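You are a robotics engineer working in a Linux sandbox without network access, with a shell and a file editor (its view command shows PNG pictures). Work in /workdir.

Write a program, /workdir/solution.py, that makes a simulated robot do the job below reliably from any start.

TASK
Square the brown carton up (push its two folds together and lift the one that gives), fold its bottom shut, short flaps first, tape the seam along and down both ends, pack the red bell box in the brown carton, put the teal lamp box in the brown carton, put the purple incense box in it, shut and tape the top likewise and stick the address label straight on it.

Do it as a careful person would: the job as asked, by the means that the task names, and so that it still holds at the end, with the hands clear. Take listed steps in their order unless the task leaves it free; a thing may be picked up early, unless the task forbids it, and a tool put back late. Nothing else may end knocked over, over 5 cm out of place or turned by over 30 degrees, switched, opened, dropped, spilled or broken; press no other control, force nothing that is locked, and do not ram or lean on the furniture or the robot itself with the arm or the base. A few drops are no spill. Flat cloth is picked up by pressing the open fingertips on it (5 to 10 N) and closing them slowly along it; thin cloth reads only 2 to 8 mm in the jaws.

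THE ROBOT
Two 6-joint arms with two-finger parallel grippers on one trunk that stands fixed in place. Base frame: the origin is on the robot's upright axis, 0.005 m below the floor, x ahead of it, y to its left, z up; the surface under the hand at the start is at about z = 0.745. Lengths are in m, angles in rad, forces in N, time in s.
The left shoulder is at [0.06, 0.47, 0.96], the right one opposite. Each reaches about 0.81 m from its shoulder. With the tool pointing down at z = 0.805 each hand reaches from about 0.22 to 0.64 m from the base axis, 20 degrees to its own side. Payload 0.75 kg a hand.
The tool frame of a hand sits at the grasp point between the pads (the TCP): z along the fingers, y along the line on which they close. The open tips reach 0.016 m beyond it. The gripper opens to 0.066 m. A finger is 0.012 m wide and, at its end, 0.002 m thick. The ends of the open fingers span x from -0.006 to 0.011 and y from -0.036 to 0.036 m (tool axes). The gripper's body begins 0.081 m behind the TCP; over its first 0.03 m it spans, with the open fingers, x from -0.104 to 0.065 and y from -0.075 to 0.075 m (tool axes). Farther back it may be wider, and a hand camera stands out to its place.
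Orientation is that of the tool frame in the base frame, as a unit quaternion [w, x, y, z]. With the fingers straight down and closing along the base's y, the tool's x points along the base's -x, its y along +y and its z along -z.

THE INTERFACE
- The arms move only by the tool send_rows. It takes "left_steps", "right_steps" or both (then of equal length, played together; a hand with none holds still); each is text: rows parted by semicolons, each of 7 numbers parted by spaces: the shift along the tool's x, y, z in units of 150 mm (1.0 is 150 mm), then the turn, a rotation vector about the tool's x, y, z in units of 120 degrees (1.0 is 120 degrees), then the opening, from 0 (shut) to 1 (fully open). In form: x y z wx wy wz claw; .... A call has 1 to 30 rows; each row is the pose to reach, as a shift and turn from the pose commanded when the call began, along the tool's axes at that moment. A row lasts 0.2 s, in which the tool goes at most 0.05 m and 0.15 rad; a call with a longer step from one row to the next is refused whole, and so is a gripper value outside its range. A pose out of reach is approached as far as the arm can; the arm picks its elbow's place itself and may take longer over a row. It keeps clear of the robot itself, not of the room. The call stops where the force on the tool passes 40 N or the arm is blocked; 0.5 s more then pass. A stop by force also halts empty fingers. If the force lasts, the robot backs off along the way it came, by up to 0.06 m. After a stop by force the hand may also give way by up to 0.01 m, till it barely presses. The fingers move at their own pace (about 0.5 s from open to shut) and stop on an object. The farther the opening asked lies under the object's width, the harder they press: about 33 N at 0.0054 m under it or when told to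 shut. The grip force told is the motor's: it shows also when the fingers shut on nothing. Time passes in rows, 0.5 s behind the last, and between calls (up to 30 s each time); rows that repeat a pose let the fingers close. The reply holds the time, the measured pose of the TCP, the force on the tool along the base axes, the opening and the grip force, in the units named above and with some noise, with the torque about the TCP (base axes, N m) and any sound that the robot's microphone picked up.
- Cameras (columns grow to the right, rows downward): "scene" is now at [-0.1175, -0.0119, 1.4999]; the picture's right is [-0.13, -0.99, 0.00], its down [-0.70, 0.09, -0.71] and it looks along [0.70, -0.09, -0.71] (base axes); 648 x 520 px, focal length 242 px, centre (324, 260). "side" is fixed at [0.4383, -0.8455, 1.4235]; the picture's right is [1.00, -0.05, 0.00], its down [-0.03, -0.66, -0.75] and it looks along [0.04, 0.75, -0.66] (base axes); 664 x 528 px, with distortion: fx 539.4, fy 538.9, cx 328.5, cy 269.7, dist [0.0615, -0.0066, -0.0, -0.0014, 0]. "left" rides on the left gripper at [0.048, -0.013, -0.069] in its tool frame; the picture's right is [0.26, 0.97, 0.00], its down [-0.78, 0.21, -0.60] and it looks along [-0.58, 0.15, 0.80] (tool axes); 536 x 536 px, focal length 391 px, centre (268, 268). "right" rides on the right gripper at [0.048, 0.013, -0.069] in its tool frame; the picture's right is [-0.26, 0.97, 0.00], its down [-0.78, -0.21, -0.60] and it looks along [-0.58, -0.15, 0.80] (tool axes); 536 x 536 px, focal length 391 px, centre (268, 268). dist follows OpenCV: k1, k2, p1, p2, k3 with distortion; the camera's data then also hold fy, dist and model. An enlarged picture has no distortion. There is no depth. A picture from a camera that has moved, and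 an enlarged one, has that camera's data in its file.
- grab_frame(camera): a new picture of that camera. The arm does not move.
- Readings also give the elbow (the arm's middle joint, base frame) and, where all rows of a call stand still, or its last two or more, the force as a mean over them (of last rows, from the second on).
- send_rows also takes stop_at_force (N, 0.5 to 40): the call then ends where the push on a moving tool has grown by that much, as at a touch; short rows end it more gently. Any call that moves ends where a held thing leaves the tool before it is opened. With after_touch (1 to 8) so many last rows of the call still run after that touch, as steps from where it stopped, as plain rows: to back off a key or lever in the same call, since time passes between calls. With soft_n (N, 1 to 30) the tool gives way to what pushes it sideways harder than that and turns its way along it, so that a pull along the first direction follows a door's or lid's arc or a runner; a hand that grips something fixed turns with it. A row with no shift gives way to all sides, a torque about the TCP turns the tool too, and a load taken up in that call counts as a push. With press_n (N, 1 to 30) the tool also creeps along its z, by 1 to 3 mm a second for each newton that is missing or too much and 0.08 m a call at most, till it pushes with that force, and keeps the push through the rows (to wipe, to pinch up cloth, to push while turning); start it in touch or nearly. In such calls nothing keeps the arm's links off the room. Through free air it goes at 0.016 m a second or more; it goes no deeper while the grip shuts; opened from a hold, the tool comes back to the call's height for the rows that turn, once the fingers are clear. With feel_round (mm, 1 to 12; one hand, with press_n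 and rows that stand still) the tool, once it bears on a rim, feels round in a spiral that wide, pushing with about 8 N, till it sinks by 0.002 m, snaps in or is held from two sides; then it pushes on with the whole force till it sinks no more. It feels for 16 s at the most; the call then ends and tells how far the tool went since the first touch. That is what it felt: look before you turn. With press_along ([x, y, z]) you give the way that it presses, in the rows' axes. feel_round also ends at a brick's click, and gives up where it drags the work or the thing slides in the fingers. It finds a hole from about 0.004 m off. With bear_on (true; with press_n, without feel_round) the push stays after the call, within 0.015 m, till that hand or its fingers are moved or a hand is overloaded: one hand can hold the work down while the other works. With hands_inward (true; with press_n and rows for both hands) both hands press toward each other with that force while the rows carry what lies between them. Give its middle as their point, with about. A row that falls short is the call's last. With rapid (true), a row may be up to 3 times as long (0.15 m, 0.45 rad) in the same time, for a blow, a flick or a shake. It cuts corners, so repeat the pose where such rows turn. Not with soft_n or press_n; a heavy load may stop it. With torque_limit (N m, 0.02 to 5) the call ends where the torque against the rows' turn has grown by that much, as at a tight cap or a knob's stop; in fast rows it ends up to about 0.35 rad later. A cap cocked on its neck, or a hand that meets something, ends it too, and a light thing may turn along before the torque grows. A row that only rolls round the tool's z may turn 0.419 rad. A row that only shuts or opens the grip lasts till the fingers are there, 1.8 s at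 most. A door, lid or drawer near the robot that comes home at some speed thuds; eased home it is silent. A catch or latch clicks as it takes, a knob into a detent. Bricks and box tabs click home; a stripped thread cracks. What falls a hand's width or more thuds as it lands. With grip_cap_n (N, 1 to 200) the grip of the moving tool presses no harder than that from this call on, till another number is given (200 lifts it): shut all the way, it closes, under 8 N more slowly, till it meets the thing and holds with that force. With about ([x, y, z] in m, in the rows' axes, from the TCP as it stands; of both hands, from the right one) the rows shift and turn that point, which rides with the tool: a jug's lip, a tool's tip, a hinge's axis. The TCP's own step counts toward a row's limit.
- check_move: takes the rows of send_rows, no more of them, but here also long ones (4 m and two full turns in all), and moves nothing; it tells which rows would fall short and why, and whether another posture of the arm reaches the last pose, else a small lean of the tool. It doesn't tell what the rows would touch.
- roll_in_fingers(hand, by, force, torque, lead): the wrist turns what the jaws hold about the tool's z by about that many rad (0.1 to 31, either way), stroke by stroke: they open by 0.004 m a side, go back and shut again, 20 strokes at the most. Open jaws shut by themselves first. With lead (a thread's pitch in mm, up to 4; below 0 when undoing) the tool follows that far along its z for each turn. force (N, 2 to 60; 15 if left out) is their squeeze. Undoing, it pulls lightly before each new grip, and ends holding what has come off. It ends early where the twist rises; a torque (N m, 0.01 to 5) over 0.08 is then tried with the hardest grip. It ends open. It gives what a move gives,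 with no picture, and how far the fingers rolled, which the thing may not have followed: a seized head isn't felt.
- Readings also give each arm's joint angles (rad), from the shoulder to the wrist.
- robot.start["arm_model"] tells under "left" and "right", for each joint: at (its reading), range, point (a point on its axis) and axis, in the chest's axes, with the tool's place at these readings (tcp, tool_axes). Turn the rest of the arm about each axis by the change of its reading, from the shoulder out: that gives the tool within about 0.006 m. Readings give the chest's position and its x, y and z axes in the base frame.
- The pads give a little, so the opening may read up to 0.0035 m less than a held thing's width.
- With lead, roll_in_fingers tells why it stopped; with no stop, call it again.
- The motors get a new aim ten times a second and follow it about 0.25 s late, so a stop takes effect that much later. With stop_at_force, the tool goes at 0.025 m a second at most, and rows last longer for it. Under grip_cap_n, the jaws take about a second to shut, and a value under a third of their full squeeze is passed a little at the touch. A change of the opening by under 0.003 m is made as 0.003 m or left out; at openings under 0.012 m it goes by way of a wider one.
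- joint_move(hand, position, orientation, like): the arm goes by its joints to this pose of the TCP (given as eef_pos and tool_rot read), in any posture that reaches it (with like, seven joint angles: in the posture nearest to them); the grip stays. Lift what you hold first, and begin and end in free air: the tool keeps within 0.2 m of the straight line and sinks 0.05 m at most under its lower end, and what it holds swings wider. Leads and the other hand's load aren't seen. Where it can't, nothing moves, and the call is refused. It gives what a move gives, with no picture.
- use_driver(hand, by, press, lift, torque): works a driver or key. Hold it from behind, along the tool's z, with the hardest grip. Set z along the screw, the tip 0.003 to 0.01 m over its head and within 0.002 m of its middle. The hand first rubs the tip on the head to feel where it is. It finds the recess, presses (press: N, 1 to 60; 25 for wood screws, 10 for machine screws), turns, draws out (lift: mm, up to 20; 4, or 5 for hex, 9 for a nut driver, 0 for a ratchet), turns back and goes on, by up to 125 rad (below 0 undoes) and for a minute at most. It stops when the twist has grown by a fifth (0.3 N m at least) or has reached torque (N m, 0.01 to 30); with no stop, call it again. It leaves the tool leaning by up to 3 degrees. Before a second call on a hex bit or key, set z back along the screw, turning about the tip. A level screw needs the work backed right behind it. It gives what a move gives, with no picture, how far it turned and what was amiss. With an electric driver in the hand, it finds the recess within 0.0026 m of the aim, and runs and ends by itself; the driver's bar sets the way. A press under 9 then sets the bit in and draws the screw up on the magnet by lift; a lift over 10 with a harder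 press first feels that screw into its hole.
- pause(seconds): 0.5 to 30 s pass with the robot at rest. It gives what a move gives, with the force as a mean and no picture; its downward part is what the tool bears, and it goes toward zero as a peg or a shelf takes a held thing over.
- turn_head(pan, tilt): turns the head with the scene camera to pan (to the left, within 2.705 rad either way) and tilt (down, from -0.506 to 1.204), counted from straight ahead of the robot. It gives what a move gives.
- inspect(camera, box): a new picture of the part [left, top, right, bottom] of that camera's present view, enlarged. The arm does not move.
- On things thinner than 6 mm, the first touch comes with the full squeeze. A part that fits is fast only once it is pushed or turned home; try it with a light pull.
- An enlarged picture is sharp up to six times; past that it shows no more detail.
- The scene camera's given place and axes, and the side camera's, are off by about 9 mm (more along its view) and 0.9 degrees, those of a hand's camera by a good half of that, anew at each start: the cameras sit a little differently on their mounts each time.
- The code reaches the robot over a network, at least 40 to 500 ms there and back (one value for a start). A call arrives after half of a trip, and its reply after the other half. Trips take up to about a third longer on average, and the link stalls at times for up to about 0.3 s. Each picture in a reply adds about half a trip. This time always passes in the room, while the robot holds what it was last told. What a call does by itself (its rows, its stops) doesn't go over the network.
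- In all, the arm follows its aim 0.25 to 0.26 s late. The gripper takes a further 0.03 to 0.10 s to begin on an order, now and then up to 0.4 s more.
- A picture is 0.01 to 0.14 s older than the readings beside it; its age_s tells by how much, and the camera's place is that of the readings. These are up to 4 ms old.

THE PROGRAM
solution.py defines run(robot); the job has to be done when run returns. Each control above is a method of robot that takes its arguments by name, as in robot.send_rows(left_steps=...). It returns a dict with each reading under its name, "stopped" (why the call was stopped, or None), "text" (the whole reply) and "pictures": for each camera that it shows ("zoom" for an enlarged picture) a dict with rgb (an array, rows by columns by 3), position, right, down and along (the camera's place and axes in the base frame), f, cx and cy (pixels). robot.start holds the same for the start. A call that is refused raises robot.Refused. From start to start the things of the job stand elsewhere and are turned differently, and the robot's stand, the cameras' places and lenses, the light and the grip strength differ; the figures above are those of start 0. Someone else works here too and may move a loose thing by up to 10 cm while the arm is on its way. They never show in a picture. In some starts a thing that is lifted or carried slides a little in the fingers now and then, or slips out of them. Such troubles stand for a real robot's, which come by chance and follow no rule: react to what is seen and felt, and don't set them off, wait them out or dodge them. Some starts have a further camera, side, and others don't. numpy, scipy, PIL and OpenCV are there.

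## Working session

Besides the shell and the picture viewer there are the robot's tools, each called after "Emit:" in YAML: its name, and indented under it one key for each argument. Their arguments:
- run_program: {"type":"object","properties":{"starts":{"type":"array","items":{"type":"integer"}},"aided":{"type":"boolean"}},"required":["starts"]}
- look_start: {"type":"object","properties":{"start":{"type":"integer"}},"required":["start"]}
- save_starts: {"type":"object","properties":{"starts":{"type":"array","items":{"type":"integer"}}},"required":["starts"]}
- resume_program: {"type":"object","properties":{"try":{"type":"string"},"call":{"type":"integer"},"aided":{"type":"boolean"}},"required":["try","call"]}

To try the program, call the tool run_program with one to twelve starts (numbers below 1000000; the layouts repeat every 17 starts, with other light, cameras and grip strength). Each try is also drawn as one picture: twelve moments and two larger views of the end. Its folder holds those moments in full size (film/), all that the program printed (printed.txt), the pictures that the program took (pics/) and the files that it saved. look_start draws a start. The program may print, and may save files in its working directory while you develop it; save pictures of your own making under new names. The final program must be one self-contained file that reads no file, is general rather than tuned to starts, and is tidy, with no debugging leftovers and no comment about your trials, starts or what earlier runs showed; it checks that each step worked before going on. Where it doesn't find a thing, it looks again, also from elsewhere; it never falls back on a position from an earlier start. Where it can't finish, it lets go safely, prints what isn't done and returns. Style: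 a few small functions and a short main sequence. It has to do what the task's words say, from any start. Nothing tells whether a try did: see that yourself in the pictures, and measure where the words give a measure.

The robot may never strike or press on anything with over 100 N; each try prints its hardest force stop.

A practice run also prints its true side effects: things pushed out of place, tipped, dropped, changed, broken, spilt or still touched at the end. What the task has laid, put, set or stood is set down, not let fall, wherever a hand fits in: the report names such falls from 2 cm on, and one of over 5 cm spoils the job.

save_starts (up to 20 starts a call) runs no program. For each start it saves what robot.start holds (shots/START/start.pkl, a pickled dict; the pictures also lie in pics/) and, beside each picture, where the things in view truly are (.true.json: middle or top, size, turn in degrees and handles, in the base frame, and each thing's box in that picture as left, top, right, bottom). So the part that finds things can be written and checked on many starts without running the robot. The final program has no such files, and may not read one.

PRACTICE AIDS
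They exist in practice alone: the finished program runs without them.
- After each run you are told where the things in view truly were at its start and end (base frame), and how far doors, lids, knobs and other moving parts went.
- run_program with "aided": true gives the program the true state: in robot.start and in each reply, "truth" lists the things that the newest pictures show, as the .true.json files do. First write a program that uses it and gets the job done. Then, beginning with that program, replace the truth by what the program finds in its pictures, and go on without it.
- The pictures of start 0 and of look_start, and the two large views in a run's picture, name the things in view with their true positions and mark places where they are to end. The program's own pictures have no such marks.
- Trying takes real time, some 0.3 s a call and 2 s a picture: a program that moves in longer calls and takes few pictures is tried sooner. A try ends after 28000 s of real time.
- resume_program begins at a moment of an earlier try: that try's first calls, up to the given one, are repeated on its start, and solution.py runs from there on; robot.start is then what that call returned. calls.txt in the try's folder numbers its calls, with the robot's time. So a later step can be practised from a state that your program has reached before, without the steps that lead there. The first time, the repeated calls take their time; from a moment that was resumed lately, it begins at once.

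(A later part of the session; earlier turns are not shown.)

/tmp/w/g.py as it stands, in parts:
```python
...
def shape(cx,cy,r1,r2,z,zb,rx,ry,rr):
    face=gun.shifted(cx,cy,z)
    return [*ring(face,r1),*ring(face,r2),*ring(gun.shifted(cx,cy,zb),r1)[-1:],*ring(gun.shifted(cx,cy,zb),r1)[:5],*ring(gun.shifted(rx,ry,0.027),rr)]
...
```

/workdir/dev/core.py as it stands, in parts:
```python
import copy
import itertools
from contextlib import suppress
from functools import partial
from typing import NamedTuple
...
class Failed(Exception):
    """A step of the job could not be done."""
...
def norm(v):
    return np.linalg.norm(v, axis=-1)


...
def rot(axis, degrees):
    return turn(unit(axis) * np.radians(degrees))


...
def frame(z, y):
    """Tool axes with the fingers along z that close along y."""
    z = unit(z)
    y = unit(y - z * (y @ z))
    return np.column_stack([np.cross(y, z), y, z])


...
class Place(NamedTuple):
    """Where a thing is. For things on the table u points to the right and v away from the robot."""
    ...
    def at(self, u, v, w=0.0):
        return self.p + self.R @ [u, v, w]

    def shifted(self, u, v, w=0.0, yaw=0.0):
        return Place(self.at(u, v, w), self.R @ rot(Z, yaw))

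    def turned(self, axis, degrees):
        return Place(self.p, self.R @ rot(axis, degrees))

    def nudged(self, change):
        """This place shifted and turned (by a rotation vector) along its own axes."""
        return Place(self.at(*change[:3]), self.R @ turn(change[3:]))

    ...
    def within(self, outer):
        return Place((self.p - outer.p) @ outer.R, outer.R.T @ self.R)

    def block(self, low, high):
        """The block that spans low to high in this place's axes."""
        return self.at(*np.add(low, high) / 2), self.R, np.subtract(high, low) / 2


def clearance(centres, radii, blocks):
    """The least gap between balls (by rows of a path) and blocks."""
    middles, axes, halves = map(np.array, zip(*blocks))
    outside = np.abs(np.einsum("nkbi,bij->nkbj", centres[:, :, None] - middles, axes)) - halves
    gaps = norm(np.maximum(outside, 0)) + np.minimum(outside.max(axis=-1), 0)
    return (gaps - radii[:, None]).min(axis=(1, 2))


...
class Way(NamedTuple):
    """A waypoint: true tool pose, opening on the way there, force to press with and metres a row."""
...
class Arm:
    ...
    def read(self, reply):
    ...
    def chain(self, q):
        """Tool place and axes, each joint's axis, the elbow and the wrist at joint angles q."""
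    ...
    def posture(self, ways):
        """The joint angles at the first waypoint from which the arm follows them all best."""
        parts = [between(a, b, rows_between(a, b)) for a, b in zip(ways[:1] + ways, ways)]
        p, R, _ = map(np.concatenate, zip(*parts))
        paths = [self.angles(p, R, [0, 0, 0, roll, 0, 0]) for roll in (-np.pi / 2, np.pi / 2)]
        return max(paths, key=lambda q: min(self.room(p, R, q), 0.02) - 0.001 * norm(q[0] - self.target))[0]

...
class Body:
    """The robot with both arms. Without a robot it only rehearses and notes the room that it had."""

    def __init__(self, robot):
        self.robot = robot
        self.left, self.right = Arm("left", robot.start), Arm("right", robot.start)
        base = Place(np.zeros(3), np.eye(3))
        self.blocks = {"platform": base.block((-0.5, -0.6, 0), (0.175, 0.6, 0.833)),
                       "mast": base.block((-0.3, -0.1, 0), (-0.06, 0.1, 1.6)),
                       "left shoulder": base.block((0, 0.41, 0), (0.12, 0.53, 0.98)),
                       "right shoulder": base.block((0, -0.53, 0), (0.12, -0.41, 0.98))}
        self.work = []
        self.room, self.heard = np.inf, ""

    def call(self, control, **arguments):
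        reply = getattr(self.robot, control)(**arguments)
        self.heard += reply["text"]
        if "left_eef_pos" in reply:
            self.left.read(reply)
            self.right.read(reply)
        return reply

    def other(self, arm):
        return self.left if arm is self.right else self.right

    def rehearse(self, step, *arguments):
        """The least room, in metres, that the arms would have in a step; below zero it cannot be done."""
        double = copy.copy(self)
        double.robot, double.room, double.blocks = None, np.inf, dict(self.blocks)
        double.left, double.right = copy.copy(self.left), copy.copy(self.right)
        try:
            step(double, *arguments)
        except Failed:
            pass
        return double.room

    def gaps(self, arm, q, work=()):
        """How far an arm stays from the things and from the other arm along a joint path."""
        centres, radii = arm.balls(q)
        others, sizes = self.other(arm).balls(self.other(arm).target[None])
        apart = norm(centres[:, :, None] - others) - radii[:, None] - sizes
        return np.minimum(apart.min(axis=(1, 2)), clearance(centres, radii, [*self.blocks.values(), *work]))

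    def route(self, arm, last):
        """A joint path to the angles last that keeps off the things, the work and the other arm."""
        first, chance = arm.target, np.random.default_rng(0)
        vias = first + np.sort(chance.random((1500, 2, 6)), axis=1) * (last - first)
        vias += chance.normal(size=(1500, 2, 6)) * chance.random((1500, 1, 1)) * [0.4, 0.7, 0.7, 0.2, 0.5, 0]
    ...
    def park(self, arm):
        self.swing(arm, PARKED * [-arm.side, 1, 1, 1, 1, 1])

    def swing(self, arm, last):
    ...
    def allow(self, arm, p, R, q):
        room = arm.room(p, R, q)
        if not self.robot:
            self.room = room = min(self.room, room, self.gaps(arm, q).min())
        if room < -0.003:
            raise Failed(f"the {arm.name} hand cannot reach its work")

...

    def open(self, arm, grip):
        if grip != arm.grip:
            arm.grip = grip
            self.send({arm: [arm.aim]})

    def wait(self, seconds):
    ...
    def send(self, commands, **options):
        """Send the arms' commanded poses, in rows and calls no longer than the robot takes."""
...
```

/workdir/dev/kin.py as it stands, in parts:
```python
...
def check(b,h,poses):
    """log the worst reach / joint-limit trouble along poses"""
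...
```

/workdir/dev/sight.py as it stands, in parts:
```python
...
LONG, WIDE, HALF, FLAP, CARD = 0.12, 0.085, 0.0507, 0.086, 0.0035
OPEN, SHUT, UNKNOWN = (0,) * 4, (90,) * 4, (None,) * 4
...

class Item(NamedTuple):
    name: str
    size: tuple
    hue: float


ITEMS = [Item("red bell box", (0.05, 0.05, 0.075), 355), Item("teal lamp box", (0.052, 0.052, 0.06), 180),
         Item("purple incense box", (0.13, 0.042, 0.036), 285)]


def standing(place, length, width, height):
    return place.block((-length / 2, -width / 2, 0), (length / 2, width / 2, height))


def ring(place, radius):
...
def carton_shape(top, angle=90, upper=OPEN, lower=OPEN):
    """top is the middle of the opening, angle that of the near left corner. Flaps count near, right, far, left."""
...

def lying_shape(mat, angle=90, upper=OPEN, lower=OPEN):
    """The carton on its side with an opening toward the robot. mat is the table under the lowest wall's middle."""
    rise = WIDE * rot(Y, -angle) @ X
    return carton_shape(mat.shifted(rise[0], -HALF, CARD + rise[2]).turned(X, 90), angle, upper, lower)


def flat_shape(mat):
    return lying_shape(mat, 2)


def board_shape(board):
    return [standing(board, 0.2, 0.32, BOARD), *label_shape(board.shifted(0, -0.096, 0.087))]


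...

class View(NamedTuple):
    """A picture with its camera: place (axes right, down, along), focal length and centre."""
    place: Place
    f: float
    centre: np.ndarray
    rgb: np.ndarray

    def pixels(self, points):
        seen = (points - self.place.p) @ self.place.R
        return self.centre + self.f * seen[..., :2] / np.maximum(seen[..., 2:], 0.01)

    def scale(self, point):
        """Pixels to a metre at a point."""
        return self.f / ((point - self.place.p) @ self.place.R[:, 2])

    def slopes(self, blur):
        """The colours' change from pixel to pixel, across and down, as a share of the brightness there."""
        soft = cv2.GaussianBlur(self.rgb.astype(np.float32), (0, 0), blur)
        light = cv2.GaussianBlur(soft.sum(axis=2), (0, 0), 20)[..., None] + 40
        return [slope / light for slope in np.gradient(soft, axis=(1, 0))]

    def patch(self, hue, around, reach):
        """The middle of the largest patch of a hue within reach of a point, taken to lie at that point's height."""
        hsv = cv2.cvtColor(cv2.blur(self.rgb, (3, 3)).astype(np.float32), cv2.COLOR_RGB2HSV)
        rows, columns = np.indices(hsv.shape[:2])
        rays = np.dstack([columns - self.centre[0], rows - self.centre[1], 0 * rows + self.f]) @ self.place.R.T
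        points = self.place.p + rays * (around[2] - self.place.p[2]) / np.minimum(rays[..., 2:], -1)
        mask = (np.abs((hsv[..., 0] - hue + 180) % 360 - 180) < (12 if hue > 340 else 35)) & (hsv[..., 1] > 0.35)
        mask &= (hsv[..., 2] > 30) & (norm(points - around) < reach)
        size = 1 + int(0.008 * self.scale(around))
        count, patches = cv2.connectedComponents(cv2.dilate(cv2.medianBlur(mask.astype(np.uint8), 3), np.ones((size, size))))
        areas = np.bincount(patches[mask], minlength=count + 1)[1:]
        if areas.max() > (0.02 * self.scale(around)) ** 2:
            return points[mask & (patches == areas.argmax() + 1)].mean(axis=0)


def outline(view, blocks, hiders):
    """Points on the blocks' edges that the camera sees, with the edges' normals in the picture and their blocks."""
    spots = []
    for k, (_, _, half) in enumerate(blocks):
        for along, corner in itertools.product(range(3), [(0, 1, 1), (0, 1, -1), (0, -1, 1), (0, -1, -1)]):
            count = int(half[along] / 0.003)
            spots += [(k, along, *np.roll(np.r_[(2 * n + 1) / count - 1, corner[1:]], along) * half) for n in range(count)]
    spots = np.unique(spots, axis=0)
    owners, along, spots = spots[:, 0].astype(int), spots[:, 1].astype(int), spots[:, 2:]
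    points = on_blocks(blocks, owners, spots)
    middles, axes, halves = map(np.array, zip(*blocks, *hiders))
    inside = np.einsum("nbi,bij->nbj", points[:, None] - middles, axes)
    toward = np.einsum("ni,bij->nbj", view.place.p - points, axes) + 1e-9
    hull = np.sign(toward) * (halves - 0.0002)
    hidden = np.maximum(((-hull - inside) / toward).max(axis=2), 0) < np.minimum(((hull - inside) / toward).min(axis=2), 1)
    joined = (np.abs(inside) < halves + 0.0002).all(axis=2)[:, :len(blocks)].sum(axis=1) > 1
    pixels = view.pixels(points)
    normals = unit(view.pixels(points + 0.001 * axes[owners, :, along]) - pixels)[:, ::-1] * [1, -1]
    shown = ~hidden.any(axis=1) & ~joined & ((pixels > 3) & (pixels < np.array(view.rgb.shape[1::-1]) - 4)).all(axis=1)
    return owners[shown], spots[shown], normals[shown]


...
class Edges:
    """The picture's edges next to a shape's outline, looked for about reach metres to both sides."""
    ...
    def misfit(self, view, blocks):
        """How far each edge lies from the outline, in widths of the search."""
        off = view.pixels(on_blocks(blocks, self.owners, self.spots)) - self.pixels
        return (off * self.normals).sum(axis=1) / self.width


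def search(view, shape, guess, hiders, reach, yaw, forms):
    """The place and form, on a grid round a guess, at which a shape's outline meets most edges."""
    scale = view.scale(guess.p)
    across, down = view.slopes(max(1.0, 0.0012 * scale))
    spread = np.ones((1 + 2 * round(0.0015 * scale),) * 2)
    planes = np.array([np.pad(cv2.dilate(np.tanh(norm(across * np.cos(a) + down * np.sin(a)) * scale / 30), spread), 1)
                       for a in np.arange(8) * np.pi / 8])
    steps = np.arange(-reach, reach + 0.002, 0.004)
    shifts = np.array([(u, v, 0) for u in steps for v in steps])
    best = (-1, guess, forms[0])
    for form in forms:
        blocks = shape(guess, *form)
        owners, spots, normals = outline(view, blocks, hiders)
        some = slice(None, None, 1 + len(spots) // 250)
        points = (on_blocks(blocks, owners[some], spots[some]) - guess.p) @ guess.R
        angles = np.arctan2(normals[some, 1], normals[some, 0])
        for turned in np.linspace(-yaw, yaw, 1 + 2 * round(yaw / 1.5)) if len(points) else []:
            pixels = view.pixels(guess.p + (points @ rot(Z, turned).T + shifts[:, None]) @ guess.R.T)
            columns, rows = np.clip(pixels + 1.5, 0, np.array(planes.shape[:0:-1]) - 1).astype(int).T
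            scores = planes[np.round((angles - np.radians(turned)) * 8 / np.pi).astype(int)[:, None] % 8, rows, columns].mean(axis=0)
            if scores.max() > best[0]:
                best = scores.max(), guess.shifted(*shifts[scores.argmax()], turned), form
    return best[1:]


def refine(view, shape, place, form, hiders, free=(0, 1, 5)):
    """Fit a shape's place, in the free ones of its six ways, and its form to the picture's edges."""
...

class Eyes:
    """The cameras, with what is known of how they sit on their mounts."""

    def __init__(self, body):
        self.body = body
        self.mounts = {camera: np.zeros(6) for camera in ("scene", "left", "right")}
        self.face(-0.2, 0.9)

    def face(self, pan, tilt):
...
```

```bash
cd /workdir && grep -h "rip'" runs/06[0-2]_start0/log.txt | head -4 | cut -c1-200; cp dev/stages.py dev/stages_v1.py; cp dev/sight.py dev/sight_v1.py; python3 - <<'E'
s=open('dev/core.py').read()
s=s.replace('''        self.room, self.heard = np.inf, ""
''','''        self.room, self.heard = np.inf, []
''')
s=s.replace('''        self.heard += reply["text"]
''','''        self.heard += re.findall(r"\\b(?:rip|snap)\\b", reply["text"])
''')
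s=s.replace("import itertools\n","import itertools\nimport re\n")
s=s.replace('''    def other(self, arm):''','''    def check(self, holds, trouble):
        if self.robot and not holds:
            raise Failed(trouble)

    def other(self, arm):''')
s=s.replace('''        double = copy.copy(self)
        double.robot, double.room, double.blocks = None, np.inf, dict(self.blocks)
        double.left, double.right = copy.copy(self.left), copy.copy(self.right)
        try:
            step(double, *arguments)
        except Failed:
            pass
        return double.room
''','''        double = copy.copy(self)
        double.robot, double.room, double.blocks = None, np.inf, dict(self.blocks)
        double.left, double.right = copy.copy(self.left), copy.copy(self.right)
        with suppress(Failed):
            step(double, *arguments)
        return double.room

    def choose(self, step, options):
        """The first of the options that leaves ample room in a step, or else the one that leaves most."""
        best, widest = None, -0.003
        for option in options:
            room = self.rehearse(step, option)
            if room > widest:
                best, widest = option, room
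            if widest > 0.012:
                break
        if best is None:
            raise Failed("there is no place where the arms can work")
        return best
''')
s=s.replace('''    def open(self, arm, grip):
        if grip != arm.grip:
            arm.grip = grip
            self.send({arm: [arm.aim]})
''','''    def open(self, arm, grip, force=200):
        if grip != arm.grip:
            arm.grip = grip
            self.send({arm: [arm.aim]}, grip_cap_n=force)
''')
s=s.replace('''            self.room = room = min(self.room, room, self.gaps(arm, q).min())''','''            self.room = room = min(self.room, room, self.gaps(arm, q).min())''')
open('dev/core.py','w').write(s)

s=open('dev/sight.py').read()
a=s.index('class Item('); b=s.index('def standing')
s=s[:a]+'''class Item(NamedTuple):
    """A box to pack: its size and hue, its place along the carton and the hand's lean there."""
    name: str
    size: tuple
    hue: float
    slot: float
    lean: float


ITEMS = [Item("red bell box", (0.05, 0.05, 0.075), 355, -0.056, 24), Item("teal lamp box", (0.052, 0.052, 0.06), 180, 0.004, 24),
         Item("purple incense box", (0.13, 0.042, 0.036), 285, -0.032, -15)]


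'''+s[b:]
s=s.replace('''def lying_shape(mat, angle=90, upper=OPEN, lower=OPEN):
    """The carton on its side with an opening toward the robot. mat is the table under the lowest wall's middle."""
    rise = WIDE * rot(Y, -angle) @ X
    return carton_shape(mat.shifted(rise[0], -HALF, CARD + rise[2]).turned(X, 90), angle, upper, lower)
''','''def mouth(mat, angle):
    """The near opening of the carton that lies on its side. mat is the table under the lowest wall's middle."""
    rise = WIDE * rot(Y, -angle) @ X
    return mat.shifted(rise[0], -HALF, CARD + rise[2]).turned(X, 90)


def lying_shape(mat, angle, lower=OPEN):
    return carton_shape(mouth(mat, angle), angle, OPEN, lower)
''')
s=s.replace('''def board_shape(board):''','''def item_shape(item, place, height):
    """An item that stands on the side which makes it most nearly this high."""
    height, *others = sorted(item.size, key=lambda side: abs(side - height))
    return [standing(place, max(others), min(others), height)]


def board_shape(board):''')
a=s.index('class View('); b=s.index('def outline')
s=s[:a]+'''class View(NamedTuple):
    """A picture with its camera: place (axes right, down, along), focal length and centre."""
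    place: Place
    f: float
    centre: np.ndarray
    rgb: np.ndarray
    heed: np.ndarray = np.float32(1)

    def pixels(self, points):
        seen = (points - self.place.p) @ self.place.R
        return self.centre + self.f * seen[..., :2] / np.maximum(seen[..., 2:], 0.01)

    def scale(self, point):
        """Pixels to a metre at a point."""
        return self.f / max((point - self.place.p) @ self.place.R[:, 2], 0.05)

    def slopes(self, blur):
        """The colours' change from pixel to pixel, across and down, as a share of the brightness there."""
        soft = cv2.GaussianBlur(self.rgb.astype(np.float32), (0, 0), blur)
        light = cv2.GaussianBlur(soft.sum(axis=2), (0, 0), 20)[..., None] + 40
        return [self.heed * slope / light for slope in np.gradient(soft, axis=(1, 0))]

    def only(self, hue):
        """This view, in which only the edges of what has this hue count."""
        hsv = cv2.cvtColor(cv2.blur(self.rgb, (3, 3)).astype(np.float32), cv2.COLOR_RGB2HSV)
        mask = (np.abs((hsv[..., 0] - hue + 180) % 360 - 180) < (14 if hue > 340 else 40)) & (hsv[..., 1] > 0.35)
        mask = cv2.medianBlur((mask & (hsv[..., 2] > 25)).astype(np.float32), 5)
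        return self._replace(heed=cv2.dilate(mask, np.ones((9, 9)))[..., None])


'''+s[b:]
s=s.replace('''        for turned in np.linspace(-yaw, yaw, 1 + 2 * round(yaw / 1.5)) if len(points) else []:''','''        for turned in np.linspace(-yaw, yaw, 3 + 2 * int(2.5 * yaw * norm(points).max())) if len(points) else []:''')
a=s.index('class Eyes'); 
s=s[:a]+'''class Worker(Body):
    """The body with its cameras, and what it knows of how they sit on their mounts."""

    def __init__(self, robot):
        super().__init__(robot)
        self.mounts = {camera: np.zeros(6) for camera in ("scene", "left", "right")}
        self.call("turn_head", pan=-0.2, tilt=0.9)
        self.wide = self.take("grab_frame", camera="scene")
        self.lenses = {arm.name: self.take("grab_frame", camera=arm.name).place.within(arm.told) for arm in self.arms}

    def take(self, control, **arguments):
        """A picture with its camera's place as told."""
        picture, = self.call(control, **arguments)["pictures"].values()
        axes = Rotation.from_matrix(np.column_stack([picture["right"], picture["down"], picture["along"]])).as_matrix()
        return View(Place(np.array(picture["position"]), axes), picture["f"],
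                    np.array([picture["cx"], picture["cy"]]) - 0.5, picture["rgb"])

    def lens(self, arm, q):
        """Where a hand's camera truly is at these readings of the joints."""
        return Place(*arm.chain(q + arm.offsets)[:2]) @ self.lenses[arm.name].nudged(self.mounts[arm.name])

    def corrected(self, view):
        return view._replace(place=self.wide.place.nudged(self.mounts["scene"]) @ view.place.within(self.wide.place))

    def zoom(self, blocks, margin):
        """An enlarged picture of some blocks from the head."""
        corners = [middle + axes @ ((half + margin) * signs) for middle, axes, half in blocks
                   for signs in itertools.product((-1, 1), repeat=3)]
        pixels, size = self.wide.pixels(np.array(corners)), np.array(self.wide.rgb.shape[1::-1])
        half = size / 2 * np.clip((np.ptp(pixels, axis=0) / size).max(), 0.15, 1)
        middle = np.clip((pixels.min(axis=0) + pixels.max(axis=0)) / 2, half, size - half)
        return self.corrected(self.take("inspect", camera="scene", box=np.r_[middle - half, middle + half].astype(int).tolist()))

    def peek(self, arm, blocks, _):
        """A picture from a hand's camera, which goes over the blocks for it if that hand is free."""
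        before, free = arm.target, arm.grip > 0 and not arm.push.any()
        for q in self.viewpoints(arm, blocks[0][0], int(free)):
            self.swing(arm, q)
        view = self.take("grab_frame", camera=arm.name)._replace(place=self.lens(arm, arm.q))
        if free:
            self.swing(arm, before)
        return view

    def viewpoints(self, arm, target, count):
        """Joint angles, far apart from each other, at which a hand's camera looks at a point."""
        chance, hand, found = np.random.default_rng(1), BASE.within(self.lenses[arm.name]), []
        for _ in range(500):
            sight = rot(Z, chance.uniform(0, 360)) @ rot(X, chance.uniform(0, 45)) @ -Z
            p, R = Place(target - chance.uniform(0.33, 0.44) * sight, frame(sight, X)).turned(Z, chance.uniform(0, 360)) @ hand
            q = arm.posture([Way(p, R, 1)])[None]
            if arm.room(p[None], R[None], q) > 0.02 and self.gaps(arm, q, self.work) > 0.06 and abs(q[0, 4]) > 0.3:
                found.append(q[0])
        chosen, weights = [arm.target], np.array([3, 3, 3, 1, 2, 0.7])
        for _ in range(min(count, len(found))):
            chosen.append(max(found, key=lambda q: norm(weights * (chosen - q)).min()))
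        return sorted(chosen[1:], key=lambda q: q[5])

    def fit(self, view, shape, guess, reach, yaw, forms=((),), free=(0, 1, 5)):
        """A shape's place and form near a guess, the share of its outline that the picture bears out, and the edges."""
        balls = [ball for arm in self.arms for centres, radii in [arm.balls(arm.q[None] + arm.offsets, loaded=False)]
                 for ball in zip(centres[0], radii)]
        hiders = [self.blocks["platform"]] + [(centre, np.eye(3), np.full(3, 0.8 * radius)) for centre, radius in balls
                                              if (centre - view.place.p) @ view.place.R[:, 2] > 1.5 * radius]
        return refine(view, shape, *search(view, shape, guess, hiders, reach, yaw, forms), hiders, free)

    def find(self, name, shape, guess, reach, yaw, forms=((),), hue=None):
        """A thing's place and form. Where it is not near the guess, look farther round, then from the hands."""
        if not self.robot:
            return guess, *forms[0]
        blocks = [block for form in forms for block in shape(guess, *form)]
        for more, look in enumerate([self.zoom, self.zoom, partial(self.peek, self.right), partial(self.peek, self.left)]):
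            reach, yaw = (max(reach, 0.12), max(yaw, 30)) if more else (reach, yaw)
            with suppress(Failed):
                view = look(blocks, 0.7 * reach)
                found, share, _ = self.fit(view.only(hue) if hue else view, shape, guess, reach, yaw, forms)
                if share > 0.5:
                    return found
        raise Failed(f"the {name} is not to be seen")


# ---------------------------------------------------------------- calibration

def sightings(body, arm, mat):
    """The flat carton's edges as a hand's camera sees them from several sides."""
    for q in body.viewpoints(arm, mat.at(WIDE, 0), 9):
        body.swing(arm, q)
        view = body.take("grab_frame", camera=arm.name)
        with suppress(Failed):
            _, share, edges = body.fit(view, flat_shape, mat, 0.06, 9, free=range(6))
            if share > 0.35:
                yield arm, arm.q, view, edges
    body.park(arm)


def calibrate(body, mat):
    """Find the joints' offsets, the cameras' mounts and the carton's place that make all its pictures agree."""
    overview = body.zoom(flat_shape(mat), 0.02)
    seen = [*sightings(body, body.right, mat), *sightings(body, body.left, mat)]
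    body.check(len(seen) >= 14, "the hands' cameras do not see the carton")
    spreads = np.array([[0.05] * 6] * 2 + [[0.005] * 3 + [0.006] * 3] * 2 + [[0.008] * 3 + [0.012] * 3, [1, 1, 1, 0, 0, 1]])

    def adopt(x):
        body.left.offsets, body.right.offsets, *mounts, change = x.reshape(6, 6) * spreads
        body.mounts = dict(zip(("left", "right", "scene"), mounts))
        views = [view._replace(place=body.lens(arm, q)) for arm, q, view, _ in seen]
        return views + [body.corrected(overview)], flat_shape(mat.nudged(change))

    def misfits(x):
        views, blocks = adopt(x)
        return np.concatenate([found.misfit(view, blocks) for found, view in zip(edges, views)])

    x, edges = np.zeros(36), [found for *_, found in seen + [body.fit(overview, flat_shape, mat, 0.008, 1)]]
    for slack, reach in [(20, None), (3, None), (0.5, 0.002), (0.5, 0.001), (0.5, None)]:
        x = least_squares(lambda x: np.r_[slack * np.arctan(misfits(x) / slack), 2 * x], x, ftol=1e-4).x
        views, blocks = adopt(x)
        edges = [Edges(view, blocks, [], reach) for view in views] if reach else edges
    body.check(np.median(np.abs(misfits(x))) < 0.6, "the cameras disagree about the carton")
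    for arm in body.arms:
        arm.target = arm.q + arm.offsets
    return mat.nudged(x[30:] * spreads[5])
'''
open('dev/sight.py','w').write(s)
s=open('dev/core.py').read()
s=s.replace('''def clearance(''','''BASE = Place(np.zeros(3), np.eye(3))


def clearance(''')
s=s.replace('''        base = Place(np.zeros(3), np.eye(3))
''','').replace('base.block(','BASE.block(')
s=s.replace('''notes the room that it had."""
''','''notes the room that it had."""
    arms = property(lambda self: (self.left, self.right))
''')
open('dev/core.py','w').write(s)
E
```

```text
[355] send_rows: None ['heard: rip']
[371] send_rows: None ['heard: rip']
[373] send_rows: None ['heard: rip, snap, rip']
```

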